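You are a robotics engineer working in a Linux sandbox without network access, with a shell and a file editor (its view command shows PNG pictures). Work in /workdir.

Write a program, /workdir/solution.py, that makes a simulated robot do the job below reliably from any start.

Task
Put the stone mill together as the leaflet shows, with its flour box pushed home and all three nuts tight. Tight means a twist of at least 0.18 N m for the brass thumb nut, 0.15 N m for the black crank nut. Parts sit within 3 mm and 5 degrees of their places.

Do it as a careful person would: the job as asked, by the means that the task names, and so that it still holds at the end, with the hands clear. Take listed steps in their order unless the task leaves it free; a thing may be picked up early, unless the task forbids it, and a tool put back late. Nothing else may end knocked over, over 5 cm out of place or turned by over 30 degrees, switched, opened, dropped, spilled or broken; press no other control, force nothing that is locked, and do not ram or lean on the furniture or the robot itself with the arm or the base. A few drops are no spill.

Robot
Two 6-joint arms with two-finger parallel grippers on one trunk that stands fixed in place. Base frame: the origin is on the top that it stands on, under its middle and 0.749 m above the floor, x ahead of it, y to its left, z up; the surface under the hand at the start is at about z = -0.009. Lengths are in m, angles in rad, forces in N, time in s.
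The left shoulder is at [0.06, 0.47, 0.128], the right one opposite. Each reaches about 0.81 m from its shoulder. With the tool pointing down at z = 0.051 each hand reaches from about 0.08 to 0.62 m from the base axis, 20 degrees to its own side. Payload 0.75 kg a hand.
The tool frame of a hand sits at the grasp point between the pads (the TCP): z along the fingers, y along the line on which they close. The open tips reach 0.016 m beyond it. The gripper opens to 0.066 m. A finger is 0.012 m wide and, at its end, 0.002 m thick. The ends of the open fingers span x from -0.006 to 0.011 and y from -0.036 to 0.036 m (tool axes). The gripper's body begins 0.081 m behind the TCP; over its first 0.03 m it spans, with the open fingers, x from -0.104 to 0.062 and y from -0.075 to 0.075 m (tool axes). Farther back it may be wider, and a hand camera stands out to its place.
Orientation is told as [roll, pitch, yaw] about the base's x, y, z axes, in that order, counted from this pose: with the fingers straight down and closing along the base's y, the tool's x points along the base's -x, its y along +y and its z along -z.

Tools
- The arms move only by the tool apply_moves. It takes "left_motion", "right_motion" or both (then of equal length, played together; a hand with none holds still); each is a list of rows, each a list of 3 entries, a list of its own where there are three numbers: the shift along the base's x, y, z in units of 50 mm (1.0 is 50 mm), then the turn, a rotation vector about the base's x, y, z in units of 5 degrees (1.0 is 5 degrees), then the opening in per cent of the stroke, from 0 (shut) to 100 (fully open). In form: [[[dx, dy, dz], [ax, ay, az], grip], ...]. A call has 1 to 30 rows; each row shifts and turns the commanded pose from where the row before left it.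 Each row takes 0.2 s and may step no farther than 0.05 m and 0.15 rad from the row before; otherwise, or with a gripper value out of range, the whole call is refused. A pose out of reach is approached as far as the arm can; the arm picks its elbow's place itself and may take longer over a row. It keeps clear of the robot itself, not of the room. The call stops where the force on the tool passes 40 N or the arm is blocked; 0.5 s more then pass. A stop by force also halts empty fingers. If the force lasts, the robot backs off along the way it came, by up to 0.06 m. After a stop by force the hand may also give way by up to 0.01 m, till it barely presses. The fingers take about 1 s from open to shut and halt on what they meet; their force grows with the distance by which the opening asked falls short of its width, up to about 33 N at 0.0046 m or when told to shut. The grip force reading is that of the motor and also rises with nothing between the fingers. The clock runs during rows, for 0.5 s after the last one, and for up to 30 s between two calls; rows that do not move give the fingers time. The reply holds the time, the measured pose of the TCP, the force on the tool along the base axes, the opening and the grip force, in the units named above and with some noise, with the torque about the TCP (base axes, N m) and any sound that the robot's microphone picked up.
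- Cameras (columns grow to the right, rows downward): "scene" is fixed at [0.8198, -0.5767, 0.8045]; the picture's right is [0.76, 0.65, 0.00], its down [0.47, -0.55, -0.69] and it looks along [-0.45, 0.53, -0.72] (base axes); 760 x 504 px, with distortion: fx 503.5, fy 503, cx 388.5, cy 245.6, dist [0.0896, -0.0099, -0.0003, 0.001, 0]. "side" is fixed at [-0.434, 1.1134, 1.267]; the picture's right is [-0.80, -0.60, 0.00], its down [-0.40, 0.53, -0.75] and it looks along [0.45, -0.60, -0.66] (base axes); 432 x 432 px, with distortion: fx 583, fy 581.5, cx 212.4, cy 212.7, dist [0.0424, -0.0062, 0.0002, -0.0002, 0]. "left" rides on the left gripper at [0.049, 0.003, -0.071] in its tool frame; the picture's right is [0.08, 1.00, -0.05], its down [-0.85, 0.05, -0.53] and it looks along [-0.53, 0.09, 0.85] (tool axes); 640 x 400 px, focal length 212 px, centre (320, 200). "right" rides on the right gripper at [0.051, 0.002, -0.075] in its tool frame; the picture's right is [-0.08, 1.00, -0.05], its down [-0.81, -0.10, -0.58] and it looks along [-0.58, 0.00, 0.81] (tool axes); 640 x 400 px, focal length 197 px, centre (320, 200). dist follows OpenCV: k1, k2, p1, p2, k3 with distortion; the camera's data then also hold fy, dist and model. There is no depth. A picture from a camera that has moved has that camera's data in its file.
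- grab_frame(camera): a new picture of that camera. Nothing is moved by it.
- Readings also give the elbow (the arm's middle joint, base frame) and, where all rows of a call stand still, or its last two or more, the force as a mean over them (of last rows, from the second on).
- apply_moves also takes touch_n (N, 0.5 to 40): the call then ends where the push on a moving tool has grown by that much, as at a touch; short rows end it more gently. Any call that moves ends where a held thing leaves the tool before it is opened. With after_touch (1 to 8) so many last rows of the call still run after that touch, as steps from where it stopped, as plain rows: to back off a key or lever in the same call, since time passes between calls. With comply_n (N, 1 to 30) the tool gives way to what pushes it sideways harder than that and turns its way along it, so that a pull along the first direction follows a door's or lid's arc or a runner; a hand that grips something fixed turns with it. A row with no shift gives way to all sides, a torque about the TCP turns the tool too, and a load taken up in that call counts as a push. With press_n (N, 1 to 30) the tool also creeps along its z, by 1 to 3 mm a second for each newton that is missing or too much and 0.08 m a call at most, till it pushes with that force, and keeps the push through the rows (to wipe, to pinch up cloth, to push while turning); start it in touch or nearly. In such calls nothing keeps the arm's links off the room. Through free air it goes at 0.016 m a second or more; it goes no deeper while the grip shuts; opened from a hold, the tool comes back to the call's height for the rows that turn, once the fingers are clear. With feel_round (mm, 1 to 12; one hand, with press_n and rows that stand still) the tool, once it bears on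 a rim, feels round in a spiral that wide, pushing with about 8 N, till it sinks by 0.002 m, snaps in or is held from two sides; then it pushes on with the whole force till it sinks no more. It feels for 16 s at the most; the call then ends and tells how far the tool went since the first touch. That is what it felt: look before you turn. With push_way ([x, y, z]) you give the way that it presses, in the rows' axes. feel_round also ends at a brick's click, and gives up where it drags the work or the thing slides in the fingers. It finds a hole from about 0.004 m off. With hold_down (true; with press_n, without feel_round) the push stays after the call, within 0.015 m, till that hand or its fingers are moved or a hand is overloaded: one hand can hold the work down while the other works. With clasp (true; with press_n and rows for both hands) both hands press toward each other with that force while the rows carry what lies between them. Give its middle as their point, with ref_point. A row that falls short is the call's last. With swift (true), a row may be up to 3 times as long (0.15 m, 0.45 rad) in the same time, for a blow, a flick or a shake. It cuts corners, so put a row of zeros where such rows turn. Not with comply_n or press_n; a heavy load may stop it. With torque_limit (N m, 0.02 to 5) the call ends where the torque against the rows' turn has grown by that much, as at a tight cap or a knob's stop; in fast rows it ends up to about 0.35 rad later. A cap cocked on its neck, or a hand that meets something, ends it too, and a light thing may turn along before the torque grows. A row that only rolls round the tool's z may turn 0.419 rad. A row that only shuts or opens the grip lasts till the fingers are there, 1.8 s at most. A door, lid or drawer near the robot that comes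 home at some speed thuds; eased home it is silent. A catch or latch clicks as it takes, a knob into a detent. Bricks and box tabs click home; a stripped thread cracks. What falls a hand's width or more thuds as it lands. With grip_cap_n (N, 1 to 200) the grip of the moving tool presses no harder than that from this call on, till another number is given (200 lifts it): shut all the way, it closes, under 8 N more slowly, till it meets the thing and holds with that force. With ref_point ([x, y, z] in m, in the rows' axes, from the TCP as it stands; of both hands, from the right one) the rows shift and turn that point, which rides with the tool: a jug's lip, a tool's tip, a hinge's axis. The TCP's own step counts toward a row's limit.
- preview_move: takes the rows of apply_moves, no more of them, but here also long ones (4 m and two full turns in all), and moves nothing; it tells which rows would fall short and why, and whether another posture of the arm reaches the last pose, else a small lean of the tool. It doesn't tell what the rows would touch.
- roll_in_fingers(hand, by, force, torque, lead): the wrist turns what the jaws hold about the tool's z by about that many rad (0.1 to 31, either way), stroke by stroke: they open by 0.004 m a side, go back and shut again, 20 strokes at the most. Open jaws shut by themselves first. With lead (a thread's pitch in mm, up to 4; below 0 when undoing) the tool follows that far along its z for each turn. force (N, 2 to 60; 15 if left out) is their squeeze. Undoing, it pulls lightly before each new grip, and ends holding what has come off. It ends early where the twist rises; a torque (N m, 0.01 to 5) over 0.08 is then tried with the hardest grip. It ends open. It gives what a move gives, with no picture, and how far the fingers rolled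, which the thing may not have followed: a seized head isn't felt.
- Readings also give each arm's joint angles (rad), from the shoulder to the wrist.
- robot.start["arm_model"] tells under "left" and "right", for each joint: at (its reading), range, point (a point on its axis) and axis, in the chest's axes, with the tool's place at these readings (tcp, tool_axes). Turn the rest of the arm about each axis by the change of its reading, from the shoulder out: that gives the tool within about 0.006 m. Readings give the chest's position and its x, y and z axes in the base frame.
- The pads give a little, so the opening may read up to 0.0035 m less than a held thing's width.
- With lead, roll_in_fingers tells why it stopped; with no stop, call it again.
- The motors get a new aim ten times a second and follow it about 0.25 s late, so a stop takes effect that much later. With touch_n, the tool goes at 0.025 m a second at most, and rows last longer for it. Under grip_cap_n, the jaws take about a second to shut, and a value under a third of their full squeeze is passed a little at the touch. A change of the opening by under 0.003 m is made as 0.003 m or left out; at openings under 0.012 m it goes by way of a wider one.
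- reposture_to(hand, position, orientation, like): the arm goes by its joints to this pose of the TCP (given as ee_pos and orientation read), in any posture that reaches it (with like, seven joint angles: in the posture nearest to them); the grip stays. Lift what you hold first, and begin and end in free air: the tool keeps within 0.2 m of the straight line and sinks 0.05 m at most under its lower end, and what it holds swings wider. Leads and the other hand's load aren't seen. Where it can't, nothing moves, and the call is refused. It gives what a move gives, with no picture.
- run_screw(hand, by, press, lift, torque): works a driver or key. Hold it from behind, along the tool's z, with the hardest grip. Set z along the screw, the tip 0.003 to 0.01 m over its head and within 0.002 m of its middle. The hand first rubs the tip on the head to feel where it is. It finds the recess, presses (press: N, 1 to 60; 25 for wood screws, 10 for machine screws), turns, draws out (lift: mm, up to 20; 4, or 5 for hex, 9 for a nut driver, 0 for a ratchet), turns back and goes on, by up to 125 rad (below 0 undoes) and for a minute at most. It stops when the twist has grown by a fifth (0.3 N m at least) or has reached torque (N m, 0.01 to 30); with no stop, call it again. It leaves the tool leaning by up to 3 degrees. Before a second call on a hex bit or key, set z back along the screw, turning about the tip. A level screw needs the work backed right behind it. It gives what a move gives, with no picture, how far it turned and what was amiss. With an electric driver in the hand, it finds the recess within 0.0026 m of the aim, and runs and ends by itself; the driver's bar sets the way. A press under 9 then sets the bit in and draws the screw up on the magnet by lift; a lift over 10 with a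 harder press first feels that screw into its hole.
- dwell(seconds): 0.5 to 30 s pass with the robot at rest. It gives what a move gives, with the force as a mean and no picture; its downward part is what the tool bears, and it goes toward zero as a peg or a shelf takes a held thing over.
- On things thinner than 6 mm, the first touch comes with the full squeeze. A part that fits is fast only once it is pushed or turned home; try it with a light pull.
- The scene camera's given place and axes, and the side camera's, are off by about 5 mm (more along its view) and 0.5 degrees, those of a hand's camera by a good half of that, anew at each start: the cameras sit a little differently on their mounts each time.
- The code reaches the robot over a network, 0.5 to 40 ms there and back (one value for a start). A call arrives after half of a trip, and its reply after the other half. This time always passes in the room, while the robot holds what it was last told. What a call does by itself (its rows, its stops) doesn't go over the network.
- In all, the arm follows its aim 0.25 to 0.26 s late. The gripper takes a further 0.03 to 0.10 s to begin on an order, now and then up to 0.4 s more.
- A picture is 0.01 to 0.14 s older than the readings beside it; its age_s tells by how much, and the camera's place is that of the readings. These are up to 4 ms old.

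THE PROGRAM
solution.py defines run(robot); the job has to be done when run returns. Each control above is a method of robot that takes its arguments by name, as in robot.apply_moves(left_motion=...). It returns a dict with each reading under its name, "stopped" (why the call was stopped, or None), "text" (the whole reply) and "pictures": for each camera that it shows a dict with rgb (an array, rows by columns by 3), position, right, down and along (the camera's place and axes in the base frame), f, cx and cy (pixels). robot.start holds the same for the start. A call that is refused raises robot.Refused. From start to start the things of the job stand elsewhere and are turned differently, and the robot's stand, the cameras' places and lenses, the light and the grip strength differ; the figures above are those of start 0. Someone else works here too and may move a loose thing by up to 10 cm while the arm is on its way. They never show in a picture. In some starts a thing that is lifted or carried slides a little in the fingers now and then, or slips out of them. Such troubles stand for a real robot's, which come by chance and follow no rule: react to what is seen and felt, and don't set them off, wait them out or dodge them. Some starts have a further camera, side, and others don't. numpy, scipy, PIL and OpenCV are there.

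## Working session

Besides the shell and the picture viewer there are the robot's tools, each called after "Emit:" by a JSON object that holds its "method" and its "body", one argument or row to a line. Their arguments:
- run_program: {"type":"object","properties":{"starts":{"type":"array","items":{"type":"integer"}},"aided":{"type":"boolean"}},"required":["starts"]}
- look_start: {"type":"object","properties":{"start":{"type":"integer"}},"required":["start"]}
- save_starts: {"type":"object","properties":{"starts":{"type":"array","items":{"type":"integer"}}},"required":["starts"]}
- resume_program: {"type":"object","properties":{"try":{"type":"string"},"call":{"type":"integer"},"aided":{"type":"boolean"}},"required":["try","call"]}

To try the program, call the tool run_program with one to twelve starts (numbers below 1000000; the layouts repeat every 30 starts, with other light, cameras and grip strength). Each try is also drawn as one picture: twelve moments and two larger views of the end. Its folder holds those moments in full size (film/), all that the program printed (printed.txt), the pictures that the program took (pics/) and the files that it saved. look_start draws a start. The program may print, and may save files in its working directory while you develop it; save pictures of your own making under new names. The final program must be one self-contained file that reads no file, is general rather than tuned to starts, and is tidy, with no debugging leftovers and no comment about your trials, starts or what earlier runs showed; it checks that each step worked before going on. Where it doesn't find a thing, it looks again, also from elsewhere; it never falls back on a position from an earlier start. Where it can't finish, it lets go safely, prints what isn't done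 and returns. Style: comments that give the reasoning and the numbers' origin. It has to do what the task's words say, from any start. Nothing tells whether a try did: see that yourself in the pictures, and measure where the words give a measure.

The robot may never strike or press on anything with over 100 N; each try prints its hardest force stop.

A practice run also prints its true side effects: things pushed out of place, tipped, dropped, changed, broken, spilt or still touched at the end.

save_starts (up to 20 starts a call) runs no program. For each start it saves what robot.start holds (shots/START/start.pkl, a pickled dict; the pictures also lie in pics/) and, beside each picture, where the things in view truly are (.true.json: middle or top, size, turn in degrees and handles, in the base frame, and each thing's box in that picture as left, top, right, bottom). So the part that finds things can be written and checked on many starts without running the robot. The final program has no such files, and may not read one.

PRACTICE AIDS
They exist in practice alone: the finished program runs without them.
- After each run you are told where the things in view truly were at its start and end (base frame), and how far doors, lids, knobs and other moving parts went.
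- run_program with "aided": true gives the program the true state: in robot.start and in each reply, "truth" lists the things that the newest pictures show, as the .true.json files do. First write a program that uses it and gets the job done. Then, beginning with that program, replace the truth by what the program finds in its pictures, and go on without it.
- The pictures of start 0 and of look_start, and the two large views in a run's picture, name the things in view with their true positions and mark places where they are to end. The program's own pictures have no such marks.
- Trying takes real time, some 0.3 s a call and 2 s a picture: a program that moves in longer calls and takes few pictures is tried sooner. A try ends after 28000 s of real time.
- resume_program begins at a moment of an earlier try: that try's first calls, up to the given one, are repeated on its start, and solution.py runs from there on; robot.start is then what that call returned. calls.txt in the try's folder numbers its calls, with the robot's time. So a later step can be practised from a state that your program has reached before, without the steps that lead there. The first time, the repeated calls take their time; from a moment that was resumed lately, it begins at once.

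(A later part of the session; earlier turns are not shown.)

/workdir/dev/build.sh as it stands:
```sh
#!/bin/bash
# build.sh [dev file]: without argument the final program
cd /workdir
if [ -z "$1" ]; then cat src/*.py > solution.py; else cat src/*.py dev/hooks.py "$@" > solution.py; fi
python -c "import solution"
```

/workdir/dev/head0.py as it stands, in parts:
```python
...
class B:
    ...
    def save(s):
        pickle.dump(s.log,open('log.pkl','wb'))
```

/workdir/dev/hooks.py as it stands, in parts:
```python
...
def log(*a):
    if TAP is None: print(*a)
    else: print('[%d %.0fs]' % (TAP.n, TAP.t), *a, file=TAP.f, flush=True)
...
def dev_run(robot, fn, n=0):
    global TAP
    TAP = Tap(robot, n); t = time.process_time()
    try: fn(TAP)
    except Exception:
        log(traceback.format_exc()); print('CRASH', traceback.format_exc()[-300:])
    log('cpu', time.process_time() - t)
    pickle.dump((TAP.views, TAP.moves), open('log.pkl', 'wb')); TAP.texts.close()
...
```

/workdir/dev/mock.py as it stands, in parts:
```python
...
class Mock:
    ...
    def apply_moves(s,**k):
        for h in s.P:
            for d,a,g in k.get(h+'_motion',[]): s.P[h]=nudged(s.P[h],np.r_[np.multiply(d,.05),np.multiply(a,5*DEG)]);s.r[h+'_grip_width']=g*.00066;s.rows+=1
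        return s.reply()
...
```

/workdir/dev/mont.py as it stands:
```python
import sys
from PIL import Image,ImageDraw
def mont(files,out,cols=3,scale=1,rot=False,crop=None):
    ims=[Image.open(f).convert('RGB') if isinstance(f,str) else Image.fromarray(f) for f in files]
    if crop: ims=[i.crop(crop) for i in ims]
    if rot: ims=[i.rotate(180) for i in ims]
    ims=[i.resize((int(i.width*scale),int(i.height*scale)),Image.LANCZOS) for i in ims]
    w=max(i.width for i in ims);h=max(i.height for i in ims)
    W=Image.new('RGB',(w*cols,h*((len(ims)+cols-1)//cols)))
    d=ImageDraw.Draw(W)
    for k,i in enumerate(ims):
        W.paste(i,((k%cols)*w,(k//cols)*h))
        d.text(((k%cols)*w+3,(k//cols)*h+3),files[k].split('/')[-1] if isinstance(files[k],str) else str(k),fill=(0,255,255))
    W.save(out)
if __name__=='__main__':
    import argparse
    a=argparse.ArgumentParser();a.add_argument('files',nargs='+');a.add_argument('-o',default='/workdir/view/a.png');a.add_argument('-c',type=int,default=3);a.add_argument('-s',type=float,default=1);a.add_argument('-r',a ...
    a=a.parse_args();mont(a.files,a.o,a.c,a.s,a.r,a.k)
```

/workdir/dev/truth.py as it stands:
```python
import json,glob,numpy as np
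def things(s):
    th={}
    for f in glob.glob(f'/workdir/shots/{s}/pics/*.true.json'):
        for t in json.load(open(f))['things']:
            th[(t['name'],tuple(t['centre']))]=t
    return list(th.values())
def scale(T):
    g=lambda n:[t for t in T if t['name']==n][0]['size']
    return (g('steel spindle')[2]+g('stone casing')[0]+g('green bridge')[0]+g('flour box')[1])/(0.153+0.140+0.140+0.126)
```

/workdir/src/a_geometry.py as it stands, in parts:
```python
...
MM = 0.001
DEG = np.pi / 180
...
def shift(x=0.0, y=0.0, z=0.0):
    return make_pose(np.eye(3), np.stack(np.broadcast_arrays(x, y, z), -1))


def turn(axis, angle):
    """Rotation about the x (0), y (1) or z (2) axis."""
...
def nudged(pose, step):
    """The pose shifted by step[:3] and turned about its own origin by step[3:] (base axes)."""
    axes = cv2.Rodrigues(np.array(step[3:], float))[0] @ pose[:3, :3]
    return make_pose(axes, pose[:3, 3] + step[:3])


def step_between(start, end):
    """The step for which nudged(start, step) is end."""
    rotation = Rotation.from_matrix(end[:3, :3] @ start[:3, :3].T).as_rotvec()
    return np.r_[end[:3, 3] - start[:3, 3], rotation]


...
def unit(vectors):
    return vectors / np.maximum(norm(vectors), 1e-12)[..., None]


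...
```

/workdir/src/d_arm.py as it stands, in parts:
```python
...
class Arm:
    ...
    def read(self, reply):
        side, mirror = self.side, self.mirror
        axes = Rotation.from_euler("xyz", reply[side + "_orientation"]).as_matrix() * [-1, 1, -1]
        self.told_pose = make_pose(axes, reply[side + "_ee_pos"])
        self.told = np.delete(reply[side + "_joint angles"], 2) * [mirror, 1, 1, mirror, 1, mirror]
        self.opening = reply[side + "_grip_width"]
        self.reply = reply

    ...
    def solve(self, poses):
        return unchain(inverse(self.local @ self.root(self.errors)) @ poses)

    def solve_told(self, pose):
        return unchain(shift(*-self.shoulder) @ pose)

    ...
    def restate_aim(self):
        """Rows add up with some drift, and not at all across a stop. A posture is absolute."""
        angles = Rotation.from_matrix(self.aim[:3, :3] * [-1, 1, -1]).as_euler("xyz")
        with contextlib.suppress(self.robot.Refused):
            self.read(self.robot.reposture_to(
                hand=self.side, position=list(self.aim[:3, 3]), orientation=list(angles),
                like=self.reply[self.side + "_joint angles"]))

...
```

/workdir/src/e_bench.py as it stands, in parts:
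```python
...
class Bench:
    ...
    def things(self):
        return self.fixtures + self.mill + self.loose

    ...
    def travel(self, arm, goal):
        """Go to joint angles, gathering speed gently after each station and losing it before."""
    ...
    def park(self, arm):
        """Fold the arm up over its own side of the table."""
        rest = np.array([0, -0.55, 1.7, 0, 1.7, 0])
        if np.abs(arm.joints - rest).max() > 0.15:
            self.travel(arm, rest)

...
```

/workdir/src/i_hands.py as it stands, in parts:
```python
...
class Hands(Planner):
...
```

```bash
cd /workdir; cat runs/013_start2/out.log | cut -c1-230
```

```text
[6 5s] [(array([ 0.33, -0.1 , -0.  ]), 0.99)]
[80 240s]   anchor [ 0.4 -0.5 -0.2  0.   0.1 -0. ]
[80 240s]   anchor [ 0.1 -0.5 -0.   0.1  0.   0. ]
[80 240s]   anchor [ 1.   0.3 -0.8  0.1 -0.3  0.2]
[80 240s]   anchor [-1.3  0.3 -0.4 -0.  -0.3  0. ]
[80 240s]   anchor [ 0.2  0.2 -0.2 -0.1  0.2  0.1]
[80 240s]   anchor [ 0.9  1.1  4.5  0.2  0.5 -0. ]
[80 240s]   anchor [-0.2 -0.  -0.4 -0.   0.  -0. ]
[80 240s]   anchor [ 0.2  0.5  1.   0.   0.  -0.1]
[80 240s]   anchor [ 0.  -0.4  0.4  0.1  0.1 -0. ]
[80 240s]   anchor [ 1.1  0.3 -0.7 -0.1  0.4  0.1]
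[80 240s]   anchor [-0.1  0.6  0.9 -0.   0.1  0.1]
[80 240s]   anchor [ 1.4 -0.2 -0.7 -0.1  0.1 -0.2]
[80 240s]   anchor [ 0.  -0.7  0.5  0.1  0.   0.1]
[80 240s]   anchor [ 0.9 -0.7 -0.4  0.   0.1 -0.2]
[80 240s]   anchor [-1.5 -0.4  0.8  0.2 -0.3  0.2]
[80 240s]   anchor [-1.1  0.3 -0.7 -0.  -0.3  0. ]
[80 240s]   anchor [ 1.5  1.5 -1.4 -0.4  0.4  0.1]
[80 240s]   anchor [-0.4  0.3  0.  -0.  -0.1 -0. ]
[80 240s]   anchor [-1.  -0.8 -1.2  0.1 -0.2  0.1]
[80 240s]   anchor [ 1.1 -0.2 -0.1 -0.   0.3 -0.3]
[80 240s] mill [ 328.21 -115.9    -8.63] 1.441370881752679 0.9770083121871961 20
[80 240s] [ -7.72   7.29   1.46 -17.74 -16.56   4.56  -1.64   0.09  -0.33   2.77  -0.12  -2.34   7.39] [ 53.43  -4.39 -76.1 ]
[80 240s] [-3.87  0.97 -0.73 11.97 32.6  52.7   3.07 -0.79  0.33 -2.77  0.12  6.54 19.93] [ 49.98   2.83 -73.06]
[80 240s] ['box', 'bush', 'bed', 'spindle', 'runner', 'casing', 'hopper', 'pillar', 'pillar', 'bridge', 'crank', 'thumb nut', 'thumb nut', 'crank nut', 'block', 'leaflet'] -0.004
[80 240s] STATE calibrated
[80 240s] bush 3.0314063711396213 right 170.00000000000003
[85 254s]   spot bush sup 0.60 n 181 [-5.3 -2.1 -2.5 -0.   0.   0.7] z 2.1
[86 256s]   settle 1 [-0.7 -0.4 -0.4 -0.3 -0.2 -0. ]
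[87 256s]   spot bush sup 0.67 n 208 [-1.5 -0.  -3.8  0.   0.   1.3] z -1.7
[92 260s]   settle 5 [ 0.4  1.2 -1.3  0.2  0.  -0.1]
[93 261s]   settle 1 [ 0.2  0.8  2.7  0.6 -0.2  0.2]
[95 262s]   settle 2 [ 0.3 -0.4 -0.9 -0.3  0.1 -0.3]
[98 265s]   hold sup 0.61 n 174 [-0.6 -0.3  1.1  0.5 -0.7  0.1] w 17.9
[102 279s]   anchor [ 0.   0.4  0.4 -0.2  0.   0.2]
[102 279s]   hold sup 0.72 n 175 [-0.1 -0.1  0.3  0.2  0.2  0.1] w 17.9
[103 280s]   settle 1 [ 0.  -0.7  0.3  0.1 -0.   0.1]
[104 280s]   anchor [ 0.5  0.1 -0.  -0.   0.2  0. ]
[104 280s]   hold sup 0.72 n 174 [-0.  -0.   0.   0.2 -0.   0. ] w 17.9
[109 284s]   settle 5 [-1.3 -0.7 -1.6 -0.3  0.2  0.2]
[109 284s] gate [-1.4 -0.8 11.1 -0.3  0.2  0.2] [([0.334, -0.114, 0.081], -75.0, 1, [0.069, 0.093])]
[109 284s] STATE gate
[110 286s] through [ 1.4  0.3  8.9  0.4 -0.5  0.1] [3.5, 5.3, 5.4]
[111 288s] down [ 1.6  1.   6.   0.8 -0.7 -0.4] [-0.4, 0.1, 19.9]
[112 288s]   anchor [ 0.3 -0.7  0.   0.4  0.3  0.2]
[112 288s]   hold sup 0.66 n 160 [ 0.1  0.1 -1.5 -0.2  0.2 -0. ] w 17.9
[112 288s] seen [ 1.9  0.2  7.6  1.4 -0.7 -0.2] [([0.336, -0.114, 0.071], -75.0, 3, [0.059, 0.083])]
[115 290s]   anchor [-0.3 -0.7  0.6  0.1 -0.9 -0.2]
[115 290s] left [([0.333, -0.114, 0.06], -75.0, 0, [0.048, 0.071])]
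[115 290s] STATE bush
[115 290s] bed 2.8401161312985 right 170.00000000000003
[120 302s]   spot bed sup 0.70 n 229 [-6.7 -1.2 -3.5 -0.   0.  -0.7] z 1.1
[121 303s]   settle 1 [ 0.2 -0.6 -0.8 -0.2 -0.1 -0.1]
[122 303s]   spot bed sup 0.71 n 294 [-0.   0.  -0.2  0.   0.   0.1] z 0.9
[123 304s]   settle 1 [-0.3 -0.2  0.3 -0.3 -0.1 -0.1]
[124 305s]   settle 1 [-1.4  0.1 -0.   0.1  0.2  0.4]
[128 308s]   settle 4 [ 0.4 -0.2 -0.4 -0.4 -0.1 -0.1]
[131 311s]   hold sup 0.72 n 316 [ 0.2 -0.1  0.2 -0.4 -0.4 -0.3] w 55.5
[131 311s] Traceback (most recent call last):
  File "solution.py", line 1356, in dev_run
    try: fn(TAP)
         ~~^^^^^
  File "solution.py", line 1448, in main
    J.travel(arm, arm.solve(tool(rise))); J.sight(arm)
    ~~~~~~~~^^^^^^^^^^^^^^^^^^^^^^^^^^^^
  File "solution.py", line 920, in travel
    stations, path = self.route(arm, goal), []
                     ~~~~~~~~~~^^^^^^^^^^^
  File "solution.py", line 916, in route
    raise Trouble(f"there is no clear way for the {arm.side} arm")
<run_path>.Trouble: there is no clear way for the right arm

[131 311s] cpu 87.887134393
```

```bash
cd /workdir && grep -v "^\[80.*anchor" runs/013_start9/out.log | head -36 | cut -c1-200; python dev/mont.py runs/013_start2/ov/*.jpg -c 5 -s 0.8
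```

```text
[6 8s] [(array([0.36, 0.13, 0.  ]), 0.94)]
[82 272s]   anchor [ 0.3  0.4  0.2 -0.1  0.2  0.2]
[82 272s]   anchor [ 0.2 -0.1 -0.9 -0.1 -0.1 -0. ]
[82 272s]   anchor [-0.3  0.5 -0.6 -0.2 -0.2 -0.1]
[82 272s]   anchor [ 0.3 -0.4  0.4  0.1  0.2 -0.1]
[82 272s]   anchor [ 0.5  0.1 -0.1 -0.   0.2  0. ]
[82 272s]   anchor [-0.1 -0.1  0.1  0.  -0.  -0. ]
[82 272s]   anchor [-0.   0.  -0.5 -0.   0.   0.1]
[82 272s]   anchor [-0.4 -0.1  0.2  0.  -0.1 -0.1]
[82 272s]   anchor [-0.5  0.9 -0.4 -0.1 -0.3 -0.1]
[82 272s]   anchor [-0.  -0.2 -0.1  0.1  0.  -0.1]
[82 272s]   anchor [ 0.4 -0.1 -0.9  0.   0.2 -0. ]
[82 272s]   anchor [-0.9 -0.6 -0.5  0.1 -0.3  0. ]
[82 272s]   anchor [ 0.7  0.2  0.5  0.   0.3 -0. ]
[82 272s]   anchor [-1.5  0.  -0.9  0.  -0.4 -0. ]
[82 272s]   anchor [ 0.  -0.4 -1.   0.  -0.2  0.2]
[82 272s]   anchor [ 0.4 -0.2  0.6  0.   0.2 -0.1]
[82 272s]   anchor [ 0.6  0.4 -0.4 -0.  -0.   0.2]
[82 272s]   anchor [ 0.7  0.1  0.6 -0.   0.1  0. ]
[82 272s]   anchor [-0.5 -1.  -0.6  0.2 -0.1 -0. ]
[82 272s]   anchor [-0.4  0.3 -0.5  0.1 -0.  -0.1]
[82 272s] mill [365.3  134.62  -5.03] 1.1797913238232176 0.9484365452327812 20
[82 272s] [ 17.21   5.67   8.86 -45.93 -21.9  -30.5    1.88   0.99   0.91   2.     0.81  -9.74  10.84] [ 49.57  -8.95 -67.82]
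[82 272s] [ 15.9   17.84  -7.22 -21.02 -35.95  -9.66   0.86  -0.89  -0.96  -2.    -0.81  10.53   7.35] [ 50.44  -3.66 -75.25]
[82 272s] ['box', 'bush', 'bed', 'spindle', 'runner', 'casing', 'hopper', 'pillar', 'pillar', 'bridge', 'crank', 'thumb nut', 'thumb nut', 'crank nut', 'block', 'leaflet'] -0.001
[82 272s] STATE calibrated
[82 272s] bush 3.0578226138424838 left 170.00000000000003
[86 284s]   spot bush sup 0.71 n 194 [ 2.   0.4 -3.9  0.   0.  -0.3] z 0.1
[88 286s]   settle 2 [ 0.3 -0.8 -0.9  0.1  0.  -0.1]
[89 286s]   spot bush sup 0.73 n 226 [ 0.   0.1 -0.5  0.   0.   0.4] z -0.3
[90 287s]   settle 1 [ 0.3 -0.2  1.4 -0.2 -0.  -0.2]
[91 288s]   settle 1 [ 1.3 -1.  -0.4  0.1  0.1  0.1]
[95 291s]   settle 4 [ 0.2 -0.  -1.7  0.2 -0.  -0.1]
[98 294s]   hold sup 0.77 n 181 [-0.   0.3 -0.  -0.5  0.1 -0.1] w 17.7
[101 300s]   anchor [ 0.4 -0.6 -0.1  0.2  0.4 -0.1]
[101 300s]   hold sup 0.73 n 179 [ 0.1  0.   0.  -0.2  0.2 -0. ] w 17.7
```

View /workdir/view/a.png

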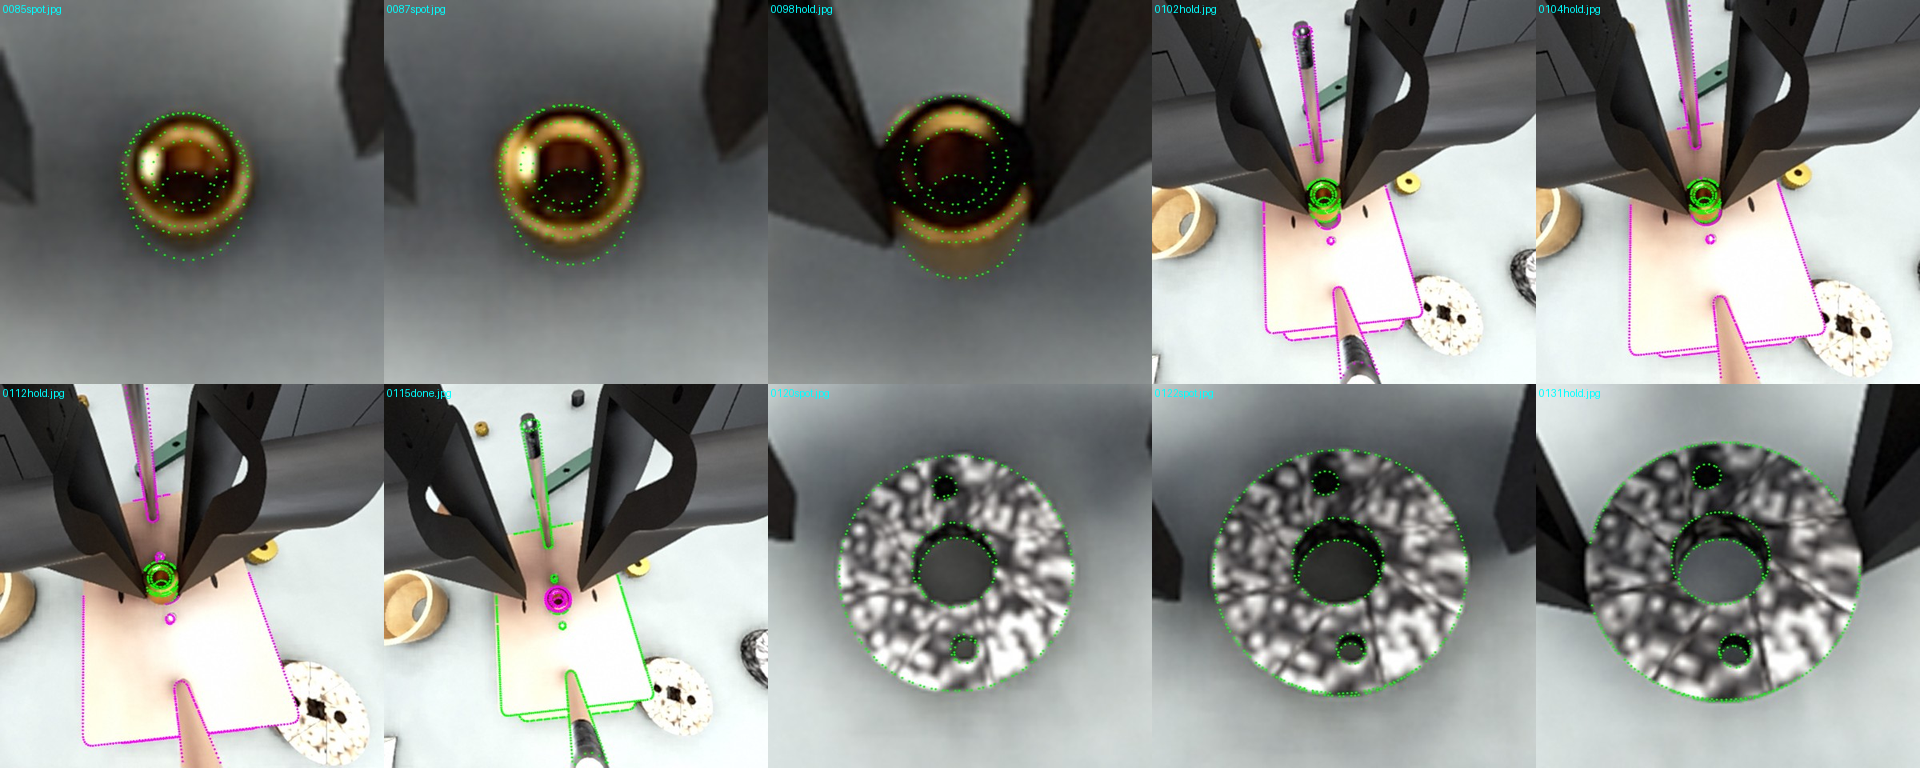

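```bash
cd /workdir && cat > dev/leadplot.py <<'E'
from lib import *
M=[m for r in sys.argv[1:] for m in pickle.load(open(r+'/log.pkl','rb'))[1]]
for m in M:
    if m['n']>80 and len(m['path']):
        print(m['n'],m['side'][0],len(m['path']),'want',((m['path'][-1]-m['q0'])*1000).round(1),'miss',((m['q1']-m['path'][-1])*1000).round(1),'lead',(m['l1']*1000).round(1))
E
python dev/leadplot.py runs/013_start2 runs/013_start9; python -c "
import sys;sys.path.insert(0,'dev');import truth
for s in(2,9):print(truth.scale(truth.things(s))*1.031)"; tail -n +37 runs/013_start9/out.log | head -16 | cut -c1-200
```

```text
83 r 44 want [ 1208.   1322.5  -787.5  -144.5  -370.5 -2275.1] miss [  1.5  -0.6  11.1  -1.4 -10.7  -8. ] lead [  2.5   1.9 -28.9  -3.2   4.8   1.7]
86 r 3 want [  4.5  -1.7  78.   -1.5 -75.6  16. ] miss [ 2.7  1.4 -1.1 -5.5  4.5  3.6] lead [ 0.  -9.   1.6  2.4 -2.9  0.5]
88 r 1 want [ -1.8   3.   26.5   6.8 -36.6 -20.5] miss [ 1.6 -0.7 -2.3  0.7  4.2  6.3] lead [-1.8 -5.7  3.7  2.2 -6.2 -6.9]
89 r 1 want [-1.6  0.7  2.3 -0.7 -4.2 -6.3] miss [ 1.6 -0.3  5.   1.5 -4.8 -0.7] lead [-3.4 -5.1 -1.7  0.4 -0.6 -5.1]
90 r 1 want [-1.6  0.3 -5.  -1.5  4.8  0.7] miss [-0.6  3.   0.2  1.2  4.1 -7.8] lead [ -2.5  -7.8 -12.6  -1.2  -1.7   3.2]
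91 r 1 want [ 0.6 -3.  -0.2 -1.2 -4.1  7.8] miss [ -0.7   6.4 -12.6  -0.2   8.   -1.9] lead [ -1.6 -23.5  -0.1  -1.3 -10.7   5. ]
92 r 1 want [ 0.7 -6.4 12.6  0.2 -8.   1.9] miss [-0.4  4.5 -4.   1.2 -3.   1.8] lead [ -1.  -37.4   6.9  -2.3  -6.5   2.8]
93 r 2 want [ -0.1   9.5  22.4  -3.  -29.1   3.1] miss [  0.   -9.    8.6  -0.1 -11.2  -2. ] lead [-1.  -4.7 -2.8 -2.3  3.4  5.1]
94 r 2 want [-0.1 12.4 -4.7 -0.3  3.9  3.1] miss [ 0.2  5.1  2.6 -0.5  0.7 -0.4] lead [ -1.3  -7.8 -12.4  -1.8   3.    5.4]
95 r 1 want [-0.2 -5.1 -2.6  0.5 -0.7  0.4] miss [-0.5  5.6 -8.  -0.   9.4  4. ] lead [ -0.8 -26.9  -5.9  -1.6  -6.7   1.4]
97 r 4 want [  1.7 -42.4 -74.3   5.8 115.6 -17.3] miss [-0.6 16.8 -1.2  1.7  0.2  1.7] lead [  1.  -52.4 -16.8  -0.9   3.9  -5.6]
100 r 52 want [-327.6 -540.2  687.4  256.3 -200.1 4682.1] miss [ 0.2 -3.5 -2.3 -2.5 -1.3 -1.9] lead [-3.2 -2.5  2.2  4.3 -4.  -3.8]
103 r 3 want [ -0.5  28.7  46.6   4.4 -68.8  -3.5] miss [-1.3 -2.6  2.8  0.7 -1.1 -3.1] lead [-1.7 -0.5 -0.8  3.1 -3.5 -1.2]
105 r 1 want [  4.4   3.3  10.6  -6.1 -18.8   6.8] miss [-3.4  4.8 -5.3  3.4  4.5 -2.5] lead [ 3.  -5.6  5.  -3.3 -8.   5. ]
106 r 1 want [ 3.4 -4.8  5.3 -3.4 -4.5  2.5] miss [ 0.8  5.2  0.3 -6.7 -3.3  4.3] lead [  1.9 -24.    3.7   3.7  -3.8   0.6]
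107 r 1 want [-0.8 -5.2 -0.3  6.7  3.3 -4.3] miss [ 1.1  5.1  0.6  0.8 -2.4  4.7] lead [  0.5 -33.8   2.8   2.8   0.5  -5.6]
108 r 1 want [-1.1 -5.1 -0.6 -0.8  2.4 -4.7] miss [ 0.8  4.7  1.2  2.1 -2.1 -2.1] lead [ -0.6 -38.8   0.6   0.3   3.2  -2.9]
109 r 1 want [-0.8 -4.7 -1.2 -2.1  2.1  2.1] miss [ 1.3  2.3  1.6 -0.5  3.5 -1.5] lead [ -2.  -40.2  -2.7   0.6  -0.1  -0.3]
110 r 4 want [ -1.7   8.4  11.4   2.1 -27.1  -1.8] miss [-1.  -9.1 -0.2 -1.5 -1.4 -2.8] lead [ -1.2 -10.3   2.    2.5  -4.7   1.9]
111 r 7 want [  0.5  21.5  13.7   3.4 -24.3  -0.9] miss [ -0.2 -21.2  -2.3  -2.3   3.6   7.2] lead [-0.9 18.2  5.7  5.1 -9.7 -5.8]
114 r 4 want [  2.8 -47.8 -72.2  -7.6 119.1  16.6] miss [-1.2 -0.9  4.4 -1.  -6.1 -2.9] lead [  1.2 -38.2 -19.9   1.6   9.1   5.5]
118 r 32 want [  509.1   280.6  -214.8  -113.3   292.2 -2393.1] miss [-1.6  1.6 -9.9  2.  -5.3 -2.9] lead [ 3.9 -3.1 -9.1 -2.5 -1.  -1.7]
121 r 3 want [ 12.2  28.3  55.5   1.7 -67.8  25.4] miss [ 0.4  1.1  1.2 -2.5  0.4  3.4] lead [ 3.1 -4.   3.   1.1 -3.2  1.6]
123 r 1 want [ -0.6   8.    5.8   2.3 -16.8  -4.7] miss [ 1.7  1.4 -2.9 -2.4  5.5  5.1] lead [ 1.2 -5.1  5.9  3.9 -8.5 -5.1]
124 r 3 want [ -2.3  18.8  16.1   2.1 -38.8  -5. ] miss [ 1.6 -0.9  1.6  3.3 -1.8 -7.1] lead [-1.2 -3.5  3.9  0.4 -5.7  2.5]
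125 r 1 want [-1.8  5.7  1.1 -3.4 -5.7  7.1] miss [ 2.1 -2.8  7.1  0.9 -7.4 -0.7] lead [-3.5 -0.9 -3.2 -1.3  1.5  3.3]
126 r 1 want [-2.1  2.8 -7.1 -0.9  7.4  0.7] miss [ 1.  -1.6  7.5  1.7 -7.  -2. ] lead [ -4.2   0.1 -15.7  -3.1  12.3   5.3]
127 r 1 want [-1.   1.6 -7.5 -1.7  7.   2. ] miss [-0.4 -0.1  4.6 -0.1  1.6  1. ] lead [ -3.7  -0.  -19.5  -2.6   9.9   3.7]
128 r 1 want [ 0.4  0.1 -4.6  0.1 -1.6 -1. ] miss [-0.   4.3 -5.2 -2.   7.   2.8] lead [ -3.4  -4.3 -13.5  -0.6   1.3   0.4]
130 r 4 want [  2.  -65.3 -52.    1.  117.3  -0.6] miss [-1.7  1.5 -0.6 -0.3  2.9  0.9] lead [ -0.6 -45.4 -16.8   0.1   7.8  -0.6]
81 r 30 want [-908.9 -838.7  248.3 -386.6 1003.7 2555.2] miss [  5.6  -3.    2.6 -13.    3.8   6.9] lead [ -6.5 -20.5   1.7  -0.9   3.2   3.2]
84 l 30 want [-1158.2  1251.8  -653.   -112.6  -431.8 -2330.6] miss [-5.9 -2.3  8.  -1.4 -4.5 -7.2] lead [  1.8   1.5 -25.   -2.6   1.4   5.3]
87 l 3 want [  9.6  24.   40.4  -1.8 -63.3  22.6] miss [-0.2  2.7  8.3  0.1 -0.9  1.5] lead [ 4.3 -2.2 -3.8 -1.8  0.9  3.3]
88 l 1 want [ 0.2 -2.7 -8.3 -0.1  0.9 -1.5] miss [-0.3  6.1 -8.3  0.6  4.5  0.2] lead [  4.5 -18.   -9.3  -2.5  -3.4   3.1]
90 l 1 want [  0.4  -0.   19.3  -1.  -22.   -5.5] miss [ 0.9 -1.8 -1.1 -1.8  0.7  4.8] lead [  3.6 -16.1  -0.4  -0.8  -3.2  -1.6]
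91 l 3 want [ -0.5  16.5  19.    0.1 -33.   -0.2] miss [  1.8   7.9 -13.5  -0.8   8.   -1.1] lead [  1.7 -11.6  13.3   0.2 -11.2   0.4]
92 l 1 want [ -1.7  -4.3  17.3   0.4 -15.3   2.2] miss [ 1.7  4.3 -2.7 -2.   4.8 -2.4] lead [ -0.3 -26.2  13.2   2.3 -14.5   3.5]
93 l 1 want [-1.7 -4.3  2.7  2.  -4.8  2.4] miss [  2.1   4.3  11.3  -2.  -13.1   4.9] lead [ -2.3 -34.2   0.9   4.9  -0.2  -1.3]
94 l 2 want [ -2.1  -4.3 -11.3   2.   13.1  -4.9] miss [-0.2  3.9  0.9  7.2 -0.7 -0.6] lead [ -1.6 -39.  -12.2  -2.    1.4  -0.6]
95 l 1 want [ 0.2 -3.9 -0.9 -7.2  0.7  0.6] miss [-0.2  4.1 -2.2  1.9  0.3  0.2] lead [ -1.3 -42.5 -10.1  -4.3   1.   -0.6]
97 l 4 want [ -1.2 -45.7 -70.6   5.5 115.4 -16. ] miss [  1.9  15.8 -10.1  -0.1   5.9   4.5] lead [ -3.3 -57.3  -4.3   2.2  -4.5  -5.4]
99 l 20 want [ 353.3 -448.9  559.1    7.7 -135.5   -3.1] miss [ 4.6 -9.1 16.3 -0.9 -9.7  1.7] lead [ 0.5  1.4 -5.6 -0.2  0.1  1.3]
102 l 2 want [ -7.5  22.8  35.9   5.4 -68.8  -1.8] miss [ -1.1   9.8 -15.7   1.8  14.9   1. ] lead [ -0.2 -10.2  15.2  -0.5 -17.9  -1.8]
103 l 1 want [  1.1  -9.8  15.7  -1.8 -14.9  -1. ] miss [-0.6  2.1  3.6  1.3 -3.4 -4.8] lead [  0.5 -41.1   8.5  -2.2 -11.5   2.8]
105 l 1 want [ -1.6  -0.1   8.1   2.2 -14.1  -1. ] miss [ 1.8 -1.2  0.8 -2.2 -2.7  1.4] lead [ -1.7 -39.9   8.4   0.9  -9.8   0.7]
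106 l 1 want [-1.8  1.2 -0.8  2.2  2.7 -1.4] miss [ 1.  -0.8  3.2 -1.4 -7.7  0.2] lead [ -2.7 -36.    4.1   2.8  -0.   -0. ]
107 l 1 want [-1.   0.8 -3.2  1.4  7.7 -0.2] miss [-0.8 -0.5  2.   3.9  2.9 -1.7] lead [ -1.6 -33.8  -0.7  -1.2  -3.1   1.6]
108 l 1 want [ 0.8  0.5 -2.  -3.9 -2.9  1.7] miss [-2.6 -1.   3.1  5.6 -2.  -4.4] lead [  1.2 -31.9  -4.6  -7.4  -2.9   6.1]
109 l 1 want [ 2.6  1.  -3.1 -5.6  2.   4.4] miss [-2.8 -0.3  1.5 -2.4 -0.8 -1. ] lead [  4.1 -29.9  -6.3  -4.1  -1.8   6.4]
110 l 4 want [  3.1  10.9  11.3   0.9 -22.4   4.1] miss [  1.6 -11.7   0.9  -5.   -4.1   4.3] lead [ 2.  -6.7  2.7  1.3 -4.6  1.9]
111 l 7 want [ -1.2  23.5  11.9   3.3 -20.3  -0.9] miss [ -0.  -23.   -1.3  -1.3   1.4  -1.1] lead [  1.7  11.    8.3   3.  -10.    2.5]
114 l 4 want [ -2.1 -47.8 -69.3   6.8 116.4 -15.1] miss [ 1.6 -6.9  9.5 -0.1 -5.1  3.6] lead [ -0.5 -35.7 -15.8  -0.6   3.7  -4.7]
118 l 46 want [ -18.8 -552.7  862.7  320.4 -186.6 4065.6] miss [  1.4 -14.9   7.    1.6  -8.3  -8.9] lead [-1.4  2.2  2.2 -0.2 -1.   4.5]
121 l 3 want [   4.4   89.5   34.    22.4 -105.3  -38.9] miss [ 2.8 -0.8  3.8 -3.5 -6.  13.2] lead [ -2.6   0.3   0.6   3.8   2.5 -11.6]
123 l 1 want [ -0.6  18.4   5.3   8.3 -20.8 -16.4] miss [ 1.1 -3.  -1.7 -5.8  3.7  2.3] lead [ -3.5   3.1   2.8   9.   -3.  -11.2]
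124 l 3 want [ -0.2  45.7  20.2  23.2 -62.9 -25.2] miss [ -4.1  -1.1  -0.3   4.5   5.9 -12.7] lead [ 0.7  3.6  3.1  3.2 -8.2  2. ]
125 l 1 want [  4.3  11.4   4.2   0.  -19.6   6.9] miss [-5.6  1.8 -0.1  6.  -0.  -9.7] lead [ 6.8  1.6  3.1 -2.8 -7.  13.9]
127 l 4 want [  -3.1 -136.7  -70.7  -52.   201.    71.5] miss [ 4.3 -1.   5.6 -6.5 -9.  15.8] lead [ -2.3 -21.9 -19.    0.7  11.6  -3.5]
0.9682915921288013
0.936937388193202
[103 302s]   settle 2 [-0.4  0.4 -2.   0.1  0.1  0.2]
[104 302s]   anchor [ 0.4 -0.   0.1  0.1  0.2 -0.2]
[104 302s]   hold sup 0.77 n 183 [ 0.  -0.   0.1 -0.1  0.1  0. ] w 17.7
[109 306s]   settle 5 [-1.4 -0.9 -0.3 -0.1  0.1 -0. ]
[109 306s] gate [-1.5 -0.9 12.2 -0.1  0.1 -0. ] [([0.363, 0.135, 0.079], 61.0, 2, [0.068, 0.091])]
[109 306s] STATE gate
[110 307s] through [ 1.1 -1.2  9.7 -0.8 -0.5 -0. ] [0.4, -0.2, 3.9]
[111 309s] down [ 1.4 -1.6  6.8 -1.  -0.9  0.1] [-4.3, 4.9, 14.1]
[112 309s]   anchor [-0.1  0.5 -0.3 -0.2  0.1  0. ]
[112 309s]   hold sup 0.73 n 160 [-0.   0.  -1.1  0.2 -0.2  0. ] w 17.7
[112 309s] seen [ 1.2 -0.9  7.6 -1.  -0.9  0.1] [([0.364, 0.134, 0.072], 61.0, 3, [0.06, 0.084])]
[115 312s]   anchor [-0.3 -0.   1.5  0.1 -0.6  0. ]
[115 312s] left [([0.361, 0.134, 0.061], 61.0, 0, [0.05, 0.073])]
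[115 312s] STATE bush
[115 312s] bed 2.4750088931773986 left 170.00000000000003
[120 326s]   spot bed sup 0.70 n 269 [ 1.1  0.1 -3.5 -0.   0.   0.8] z 0.6
```

```bash
cd /workdir && cat > dev/x_noise.py <<'E'
def main(tap):
    J = Hands(tap); a = J.arms[1]; J.park(J.arms[0])
    J.travel(a, a.solve(shift(.36, -.2, .2) @ turn(2, .8) @ turn(1, np.pi - .3)))
    def show(tag, f, n=10):
        L = []
        for k in range(n): f(k); L.append(a.lead * 1000)
        log(tag, '\n', np.array(L).T.round(1))
    mv = lambda rows, **k: a.read(tap.apply_moves(right_motion=rows, **k))
    Z = [[0, 0, 0], [0, 0, 0], 100]
    def rows(d, n=1, z=0, **k):
        a.aim = nudged(a.aim, np.r_[np.multiply(d, n * MM), 0, 0, 0]); mv([[list(np.divide(d, 50)), [0, 0, 0], 100]] * n + [Z] * z, **k)
    show('repost', lambda k: a.restate_aim())
    def rp(k): a.aim = shift(-.0003, .0003) @ a.aim; a.restate_aim()
    show('repost steps', rp)
    show('zero', lambda k: mv([Z]))
    show('tiny', lambda k: rows([.001, 0, 0]), 16); a.restate_aim()
    show('0.3', lambda k: rows([-.2, .2, 0]), 16); a.restate_aim()
    show('1.5', lambda k: rows([1, -1, 0]), 16); a.restate_aim()
    show('1.5+rest', lambda k: rows([-1, 1, 0], 1, 2), 16); a.restate_aim()
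    show('10x0.15', lambda k: rows([.1, -.1, 0], 10), 16); a.restate_aim()
    show('touch', lambda k: rows([-1, 1, 0], touch_n=30), 16); a.restate_aim()
    show('repost steps', rp)
def run(robot): dev_run(robot, main)
E
dev/build.sh dev/x_noise.py
```

```text
(no output)
```

Emit:
{"method": "run_program", "body": {
  "starts": [9],
  "aided": true
}}

```text
start 9: the program ran to its end; ended at 146 s after 146 calls; force stops 0; side effects: none; picture: runs/014_start9/film.png
truly, at the start (base frame, m): flour box middle [0.537, -0.044, 0.018], turned -131.0 degrees; brass bush middle [0.269, -0.05, 0.011], turned 40.0 degrees; grey bed stone middle [0.243, 0.338, 0.007], turned 28.0 degrees; steel spindle middle [0.414, -0.052, 0.073], turned -78.0 degrees; beige runner stone middle [0.205, 0.006, 0.008], turned 102.0 degrees; stone casing middle [0.51, 0.169, 0.02], turned -33.0 degrees; wooden hopper middle [0.186, 0.156, 0.02], turned 12.0 degrees; black pillar middle [0.301, 0.287, 0.02], turned 70.0 degrees; black pillar middle [0.087, 0.264, 0.02], turned 178.0 degrees; green bridge middle [0.206, -0.117, 0.004], turned 105.0 degrees; orange crank middle [0.453, -0.318, 0.024], turned 117.0 degrees; brass thumb nut middle [0.203, -0.229, 0.006], turned -21.0 degrees; brass thumb nut middle [0.108, -0.023, 0.006], turned 10.0 degrees; black crank nut middle [0.262, 0.466, 0.008], turned 48.0 degrees; spindle block middle [0.414, -0.052, 0.012], turned -74.0 degrees
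truly, at the end (base frame, m): flour box middle [0.537, -0.044, 0.018], turned -131.0 degrees; brass bush middle [0.269, -0.05, 0.011], turned 40.0 degrees; grey bed stone middle [0.243, 0.338, 0.007], turned 28.0 degrees; steel spindle middle [0.414, -0.052, 0.073], turned -78.0 degrees; beige runner stone middle [0.205, 0.006, 0.008], turned 102.0 degrees; stone casing middle [0.51, 0.169, 0.02], turned -33.0 degrees; wooden hopper middle [0.186, 0.156, 0.02], turned 12.0 degrees; black pillar middle [0.301, 0.287, 0.02], turned 70.0 degrees; black pillar middle [0.087, 0.264, 0.02], turned 178.0 degrees; green bridge middle [0.206, -0.117, 0.004], turned 105.0 degrees; orange crank middle [0.453, -0.318, 0.024], turned 117.0 degrees; brass thumb nut middle [0.203, -0.229, 0.006], turned -21.0 degrees; brass thumb nut middle [0.108, -0.023, 0.006], turned 10.0 degrees; black crank nut middle [0.262, 0.466, 0.008], turned 48.0 degrees; spindle block middle [0.414, -0.052, 0.012], turned -74.0 degrees; leaflet middle [0.517, 0.493, 0.128], turned -73.0 degrees
```

```bash
cd /workdir && cat runs/014_start9/out.log | cut -c1-230
```

```text
[14 15s] repost 
 [[  3.3   3.3   3.3   3.3   3.3   3.3   3.3   3.3   3.3   3.3]
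 [-18.6 -18.6 -18.6 -18.6 -18.6 -18.6 -18.6 -18.6 -18.6 -18.6]
 [ -1.   -1.   -1.   -1.   -1.   -1.   -1.   -1.   -1.   -1. ]
 [ -1.7  -1.7  -1.7  -1.7  -1.7  -1.7  -1.7  -1.7  -1.7  -1.7]
 [ -0.6  -0.6  -0.6  -0.6  -0.6  -0.6  -0.6  -0.6  -0.6  -0.6]
 [  0.9   0.9   0.9   0.9   0.9   0.9   0.9   0.9   0.9   0.9]]
[24 22s] repost steps 
 [[  4.6   3.4   4.6   4.1   5.4   4.6   3.6   4.9   3.4   4.5]
 [-18.7 -18.6 -18.7 -19.1 -19.2 -19.2 -18.4 -18.5 -19.  -18.8]
 [ -0.9  -1.   -0.9  -0.7  -0.6  -0.7  -1.6  -1.5  -0.6  -0.7]
 [ -2.1  -1.7  -2.2  -2.7  -3.1  -2.9  -2.6  -3.1  -2.6  -3. ]
 [ -0.6  -0.6  -0.6  -0.4  -0.5  -0.4  -0.3  -0.3  -0.7  -0.7]
 [  2.3   0.9   2.3   4.    5.3   4.5   3.4   4.8   3.2   4.3]]
[34 30s] zero 
 [[  4.5   4.5   4.5   4.5   4.5   4.5   4.5   4.5   4.5   4.5]
 [-18.8 -18.8 -18.8 -18.8 -18.8 -18.8 -18.8 -18.8 -18.8 -18.8]
 [ -0.7  -0.7  -0.7  -0.7  -0.7  -0.7  -0.7  -0.7  -0.7  -0.7]
 [ -3.   -3.   -3.   -3.   -3.   -3.   -3.   -3.   -3.   -3. ]
 [ -0.7  -0.7  -0.7  -0.7  -0.7  -0.7  -0.7  -0.7  -0.7  -0.7]
 [  4.3   4.3   4.3   4.3   4.3   4.3   4.3   4.3   4.3   4.3]]
[50 41s] tiny 
 [[  4.5   4.5   4.5   4.5   4.5   4.5   4.5   4.5   4.5   4.5   4.5   4.5   4.5   4.4   4.4   4.4]
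 [-18.8 -18.8 -18.8 -18.8 -18.8 -18.8 -18.8 -18.8 -18.8 -18.8 -18.8 -18.8 -18.8 -18.8 -18.8 -18.8]
 [ -0.8  -0.8  -0.8  -0.8  -0.8  -0.8  -0.8  -0.8  -0.8  -0.8  -0.8  -0.8  -0.8  -0.8  -0.8  -0.8]
 [ -3.   -3.   -3.   -3.   -3.   -3.   -3.   -3.   -3.   -3.   -3.   -3.   -3.   -3.   -3.   -3. ]
 [ -0.7  -0.7  -0.7  -0.7  -0.7  -0.7  -0.7  -0.7  -0.7  -0.7  -0.7  -0.7  -0.7  -0.7  -0.7  -0.7]
 [  4.3   4.3   4.3   4.3   4.3   4.3   4.3   4.3   4.3   4.3   4.3   4.3   4.3   4.3   4.3   4.3]]
[67 54s] 0.3 
 [[  5.3   6.1   3.6   4.5   5.3   4.5   1.8   2.6   3.5   4.3   2.5   3.3   4.2   5.    5.8   3.4]
 [-18.9 -18.9 -19.3 -19.3 -19.4 -19.5 -19.1 -19.2 -19.3 -19.3 -20.4 -20.5 -20.5 -20.6 -20.6 -20.3]
 [ -0.7  -0.7  -0.9  -0.9  -0.8   0.7  -0.    0.   -0.2  -0.2  -0.8  -0.8  -0.7  -0.7  -0.6   0.1]
 [ -3.3  -3.5  -2.8  -3.1  -3.3  -2.9  -2.1  -2.4  -2.7  -2.9  -1.6  -1.9  -2.2  -2.5  -2.8  -2. ]
 [ -0.7  -0.7  -0.   -0.1  -0.1  -3.5  -3.   -3.1  -2.8  -2.8  -2.9  -2.9  -2.9  -3.   -3.   -3.9]
 [  5.2   6.1   3.5   4.4   5.3   4.3   1.4   2.3   3.2   4.1  -0.1   0.8   1.8   2.7   3.6   0.9]]
[84 66s] 1.5 
 [[ -0.8  -0.6  -2.4  -3.1  -4.2  -3.4  -3.5  -2.2  -0.9  -1.4  -1.8  -4.5  -0.9   0.9  -0.1  -0.1]
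 [-20.1 -20.  -19.4 -19.2 -19.3 -19.4 -18.8 -18.8 -18.8 -18.7 -18.7 -18.2 -18.1 -18.  -17.5 -16.6]
 [ -0.1  -0.7  -1.3  -1.9  -1.7  -1.7  -1.7  -2.7  -1.7  -1.7  -1.8  -2.3  -2.4  -3.6  -3.4  -4.2]
 [ -0.5  -2.2   0.3   0.7   1.1   1.    1.1   1.1   0.5   0.8   1.    2.    0.9  -1.4  -1.   -0.9]
 [ -3.8  -3.5  -3.3  -2.9  -2.9  -2.9  -3.5  -2.5  -3.6  -3.6  -3.6  -3.4  -3.5  -2.8  -3.4  -3.6]
 [ -3.7  -0.8  -2.7  -3.4  -4.6  -3.8  -3.9  -3.6  -1.1  -1.6  -2.2  -5.1  -1.2   0.6  -0.6  -0.6]]
[101 85s] 1.5+rest 
 [[  4.3   5.6   6.    2.3   2.4   2.6   5.5   3.2   4.4   4.6   4.9   3.3   2.6   3.2   4.7   3.6]
 [-16.8 -17.2 -17.2 -17.5 -17.1 -18.2 -18.4 -18.  -19.  -19.2 -19.5 -19.3 -18.7 -20.1 -20.  -20.8]
 [ -3.6  -3.7  -3.4  -3.4  -4.   -2.4  -2.1  -2.6  -1.8  -1.2  -1.3  -1.4  -1.5  -0.3  -0.8   1.1]
 [ -2.4  -3.4  -3.6  -2.8  -3.   -3.1  -4.2  -3.2  -3.7  -3.9  -2.6  -2.2  -2.   -2.3  -2.9  -1.9]
 [ -4.1  -3.6  -3.9  -3.5  -3.4  -3.9  -4.   -3.8  -3.7  -4.   -3.6  -3.5  -4.1  -4.8  -4.5  -6.4]
 [  4.2   3.9   4.5   1.5   1.6   1.8   5.    1.4   2.8   3.1   4.6   2.9   2.1   2.8   4.5   1. ]]
[118 126s] 10x0.15 
 [[ -0.6  -0.1  -1.8  -3.1  -2.5  -3.2  -0.   -2.3  -3.1  -3.9  -4.4  -3.   -2.1  -2.9  -0.   -1.3]
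 [-20.7 -19.8 -20.  -19.9 -19.3 -19.5 -20.1 -19.5 -19.  -19.3 -17.4 -17.7 -16.7 -16.8 -16.2 -16.1]
 [  0.8  -0.2  -0.9  -0.7  -1.7  -1.5  -0.1  -1.5  -2.1  -1.   -4.2  -3.5  -4.7  -4.6  -5.6  -5.4]
 [ -0.4  -2.2   0.3   0.9   0.8   1.1   0.2   1.4   1.8   1.8   1.8   1.5  -0.9  -0.2  -1.   -0.5]
 [ -6.3  -6.3  -5.1  -5.4  -5.   -5.   -5.9  -5.   -4.9  -5.6  -2.3  -2.7  -2.8  -2.8  -2.5  -2.8]
 [ -3.6  -0.4  -2.1  -3.5  -2.9  -3.7  -0.2  -3.8  -4.7  -4.5  -4.9  -3.5  -1.5  -3.5  -0.4  -1.8]]
[135 138s] touch 
 [[  2.9   4.6   2.1   2.    2.8   5.5   5.1   4.8   5.7   6.9   4.2   5.8   6.    3.8   4.9   5.2]
 [-16.5 -17.  -17.1 -17.3 -17.7 -18.1 -18.  -18.2 -18.2 -20.  -20.  -19.9 -20.1 -19.7 -20.3 -20.6]
 [ -4.9  -5.   -4.3  -4.   -4.   -3.4  -2.9  -3.   -2.4  -0.6  -1.2  -1.7  -0.9  -1.3  -0.2   0.1]
 [ -1.9  -3.1  -2.4  -2.4  -3.1  -4.1  -4.1  -3.8  -4.2  -4.4  -2.2  -2.8  -3.   -2.4  -2.9  -4.6]
 [ -3.   -2.5  -3.1  -3.1  -2.8  -3.   -3.6  -3.2  -3.9  -5.9  -5.   -4.7  -5.4  -5.3  -5.7  -5.8]
 [  2.7   2.9   0.2   0.1   2.1   5.    4.6   3.2   4.2   5.4   3.8   5.5   5.8   3.5   4.6   3.7]]
[146 146s] repost steps 
 [[  4.8   3.2   4.5   2.8   3.9   3.6   4.7   5.7   4.1   5.4]
 [-20.5 -20.  -20.1 -20.5 -20.7 -20.4 -20.2 -20.4 -19.9 -19.9]
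 [  0.   -0.9  -0.8  -0.4  -0.1  -0.7  -0.9  -0.6  -1.2  -1.2]
 [ -2.3  -1.9  -2.3  -1.8  -2.2  -2.9  -3.2  -3.6  -3.1  -3.6]
 [ -5.7  -5.2  -5.3  -5.3  -5.3  -4.1  -4.1  -4.2  -4.   -4.1]
 [  2.4   0.7   2.1   0.3   1.4   3.4   4.5   5.7   3.9   5.3]]
[146 146s] cpu 0.4831631909999998
```

```bash
cd /workdir && cat > dev/x_noise.py <<'E'
def main(tap):
    J = Hands(tap); a = J.arms[1]; J.park(J.arms[0]); rng = np.random.default_rng(0); D = {}
    J.travel(a, a.solve(shift(.38, -.1, .24) @ turn(2, .8) @ turn(1, np.pi - .4)))
    P0 = a.aim
    for tag, size, rot, n, rest in (('3', 3, 8, 1, 0), ('6', 6, 8, 1, 0), ('3x3', 3, 5, 3, 0), ('12', 12, 15, 1, 0), ('6rest', 6, 8, 1, 3), ('rot', .5, 30, 1, 0), ('rot10', .3, 10, 1, 0)):
        a.restate_aim(); L = D[tag] = [(a.solve_told(a.aim), a.solve_told(a.told_pose))]
        for k in range(50):
            back = step_between(a.aim, P0)
            s = np.r_[unit(rng.normal(size=3) + back[:3] / .02) * size * MM, unit(rng.normal(size=3) + back[3:] / .05) * rot * MM]
            a.aim = nudged(a.aim, s * n)
            a.read(tap.apply_moves(right_motion=[[list(s[:3] / .05), list(s[3:] / 5 / DEG), 100]] * n + [[[0, 0, 0], [0, 0, 0], 100]] * rest))
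            L.append((a.solve_told(a.aim), a.solve_told(a.told_pose)))
    pickle.dump(D, open('D.pkl', 'wb'))
def run(robot): dev_run(robot, main)
E
dev/build.sh dev/x_noise.py
cat > dev/play.py <<'E'
from lib import *
D=pickle.load(open(sys.argv[1]+'/D.pkl','rb'))
im=np.full((len(D)*160,6*300,3),255,np.uint8)
for r,(k,L) in enumerate(D.items()):
    L=np.array(L)*1000;c,q=L[:,0],L[:,1];o=[]
    for j in range(6):
        f=lambda p:np.clip(q[:-1,j],c[1:,j]-p[1],c[1:,j]-p[0])-q[1:,j]
        l=(c-q)[:,j];res=least_squares(f,np.percentile(l,[20,80]));o.append('%5.1f %5.1f ±%.2f'%(*res.x,res.fun.std()))
        for dq,ll in zip(np.diff(q[:,j]),l[1:]): cv2.circle(im,(int(j*300+150+np.clip(dq*6,-145,145)),int(r*160+80-(ll-res.x.mean())*(8 if j not in(1,2) else 3))),2,(0,0,200),-1)
        cv2.rectangle(im,(j*300,r*160),(j*300+300,r*160+160),(0,0,0))
    print('%6s'%k,' | '.join(o))
Image.fromarray(im).save('view/a.png')
E
```

```text
(no output)
```

Emit:
{"method": "run_program", "body": {
  "starts": [9],
  "aided": true
}}

```text
start 9: the program ran to its end; ended at 319 s after 361 calls; force stops 0; side effects: none; picture: runs/015_start9/film.png
truly, at the start (base frame, m): flour box middle [0.537, -0.044, 0.018], turned -131.0 degrees; brass bush middle [0.269, -0.05, 0.011], turned 40.0 degrees; grey bed stone middle [0.243, 0.338, 0.007], turned 28.0 degrees; steel spindle middle [0.414, -0.052, 0.073], turned -78.0 degrees; beige runner stone middle [0.205, 0.006, 0.008], turned 102.0 degrees; stone casing middle [0.51, 0.169, 0.02], turned -33.0 degrees; wooden hopper middle [0.186, 0.156, 0.02], turned 12.0 degrees; black pillar middle [0.301, 0.287, 0.02], turned 70.0 degrees; black pillar middle [0.087, 0.264, 0.02], turned 178.0 degrees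; green bridge middle [0.206, -0.117, 0.004], turned 105.0 degrees; orange crank middle [0.453, -0.318, 0.024], turned 117.0 degrees; brass thumb nut middle [0.203, -0.229, 0.006], turned -21.0 degrees; brass thumb nut middle [0.108, -0.023, 0.006], turned 10.0 degrees; black crank nut middle [0.262, 0.466, 0.008], turned 48.0 degrees; spindle block middle [0.414, -0.052, 0.012], turned -74.0 degrees
truly, at the end (base frame, m): flour box middle [0.537, -0.044, 0.018], turned -131.0 degrees; brass bush middle [0.269, -0.05, 0.011], turned 40.0 degrees; grey bed stone middle [0.243, 0.338, 0.007], turned 28.0 degrees; steel spindle middle [0.414, -0.052, 0.073], turned -78.0 degrees; beige runner stone middle [0.205, 0.006, 0.008], turned 102.0 degrees; stone casing middle [0.51, 0.169, 0.02], turned -33.0 degrees; wooden hopper middle [0.186, 0.156, 0.02], turned 12.0 degrees; black pillar middle [0.301, 0.287, 0.02], turned 70.0 degrees; black pillar middle [0.087, 0.264, 0.02], turned 178.0 degrees; green bridge middle [0.206, -0.117, 0.004], turned 105.0 degrees; orange crank middle [0.453, -0.318, 0.024], turned 117.0 degrees; brass thumb nut middle [0.203, -0.229, 0.006], turned -21.0 degrees; brass thumb nut middle [0.108, -0.023, 0.006], turned 10.0 degrees; black crank nut middle [0.262, 0.466, 0.008], turned 48.0 degrees; spindle block middle [0.414, -0.052, 0.012], turned -74.0 degrees; leaflet middle [0.517, 0.493, 0.128], turned -73.0 degrees
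```

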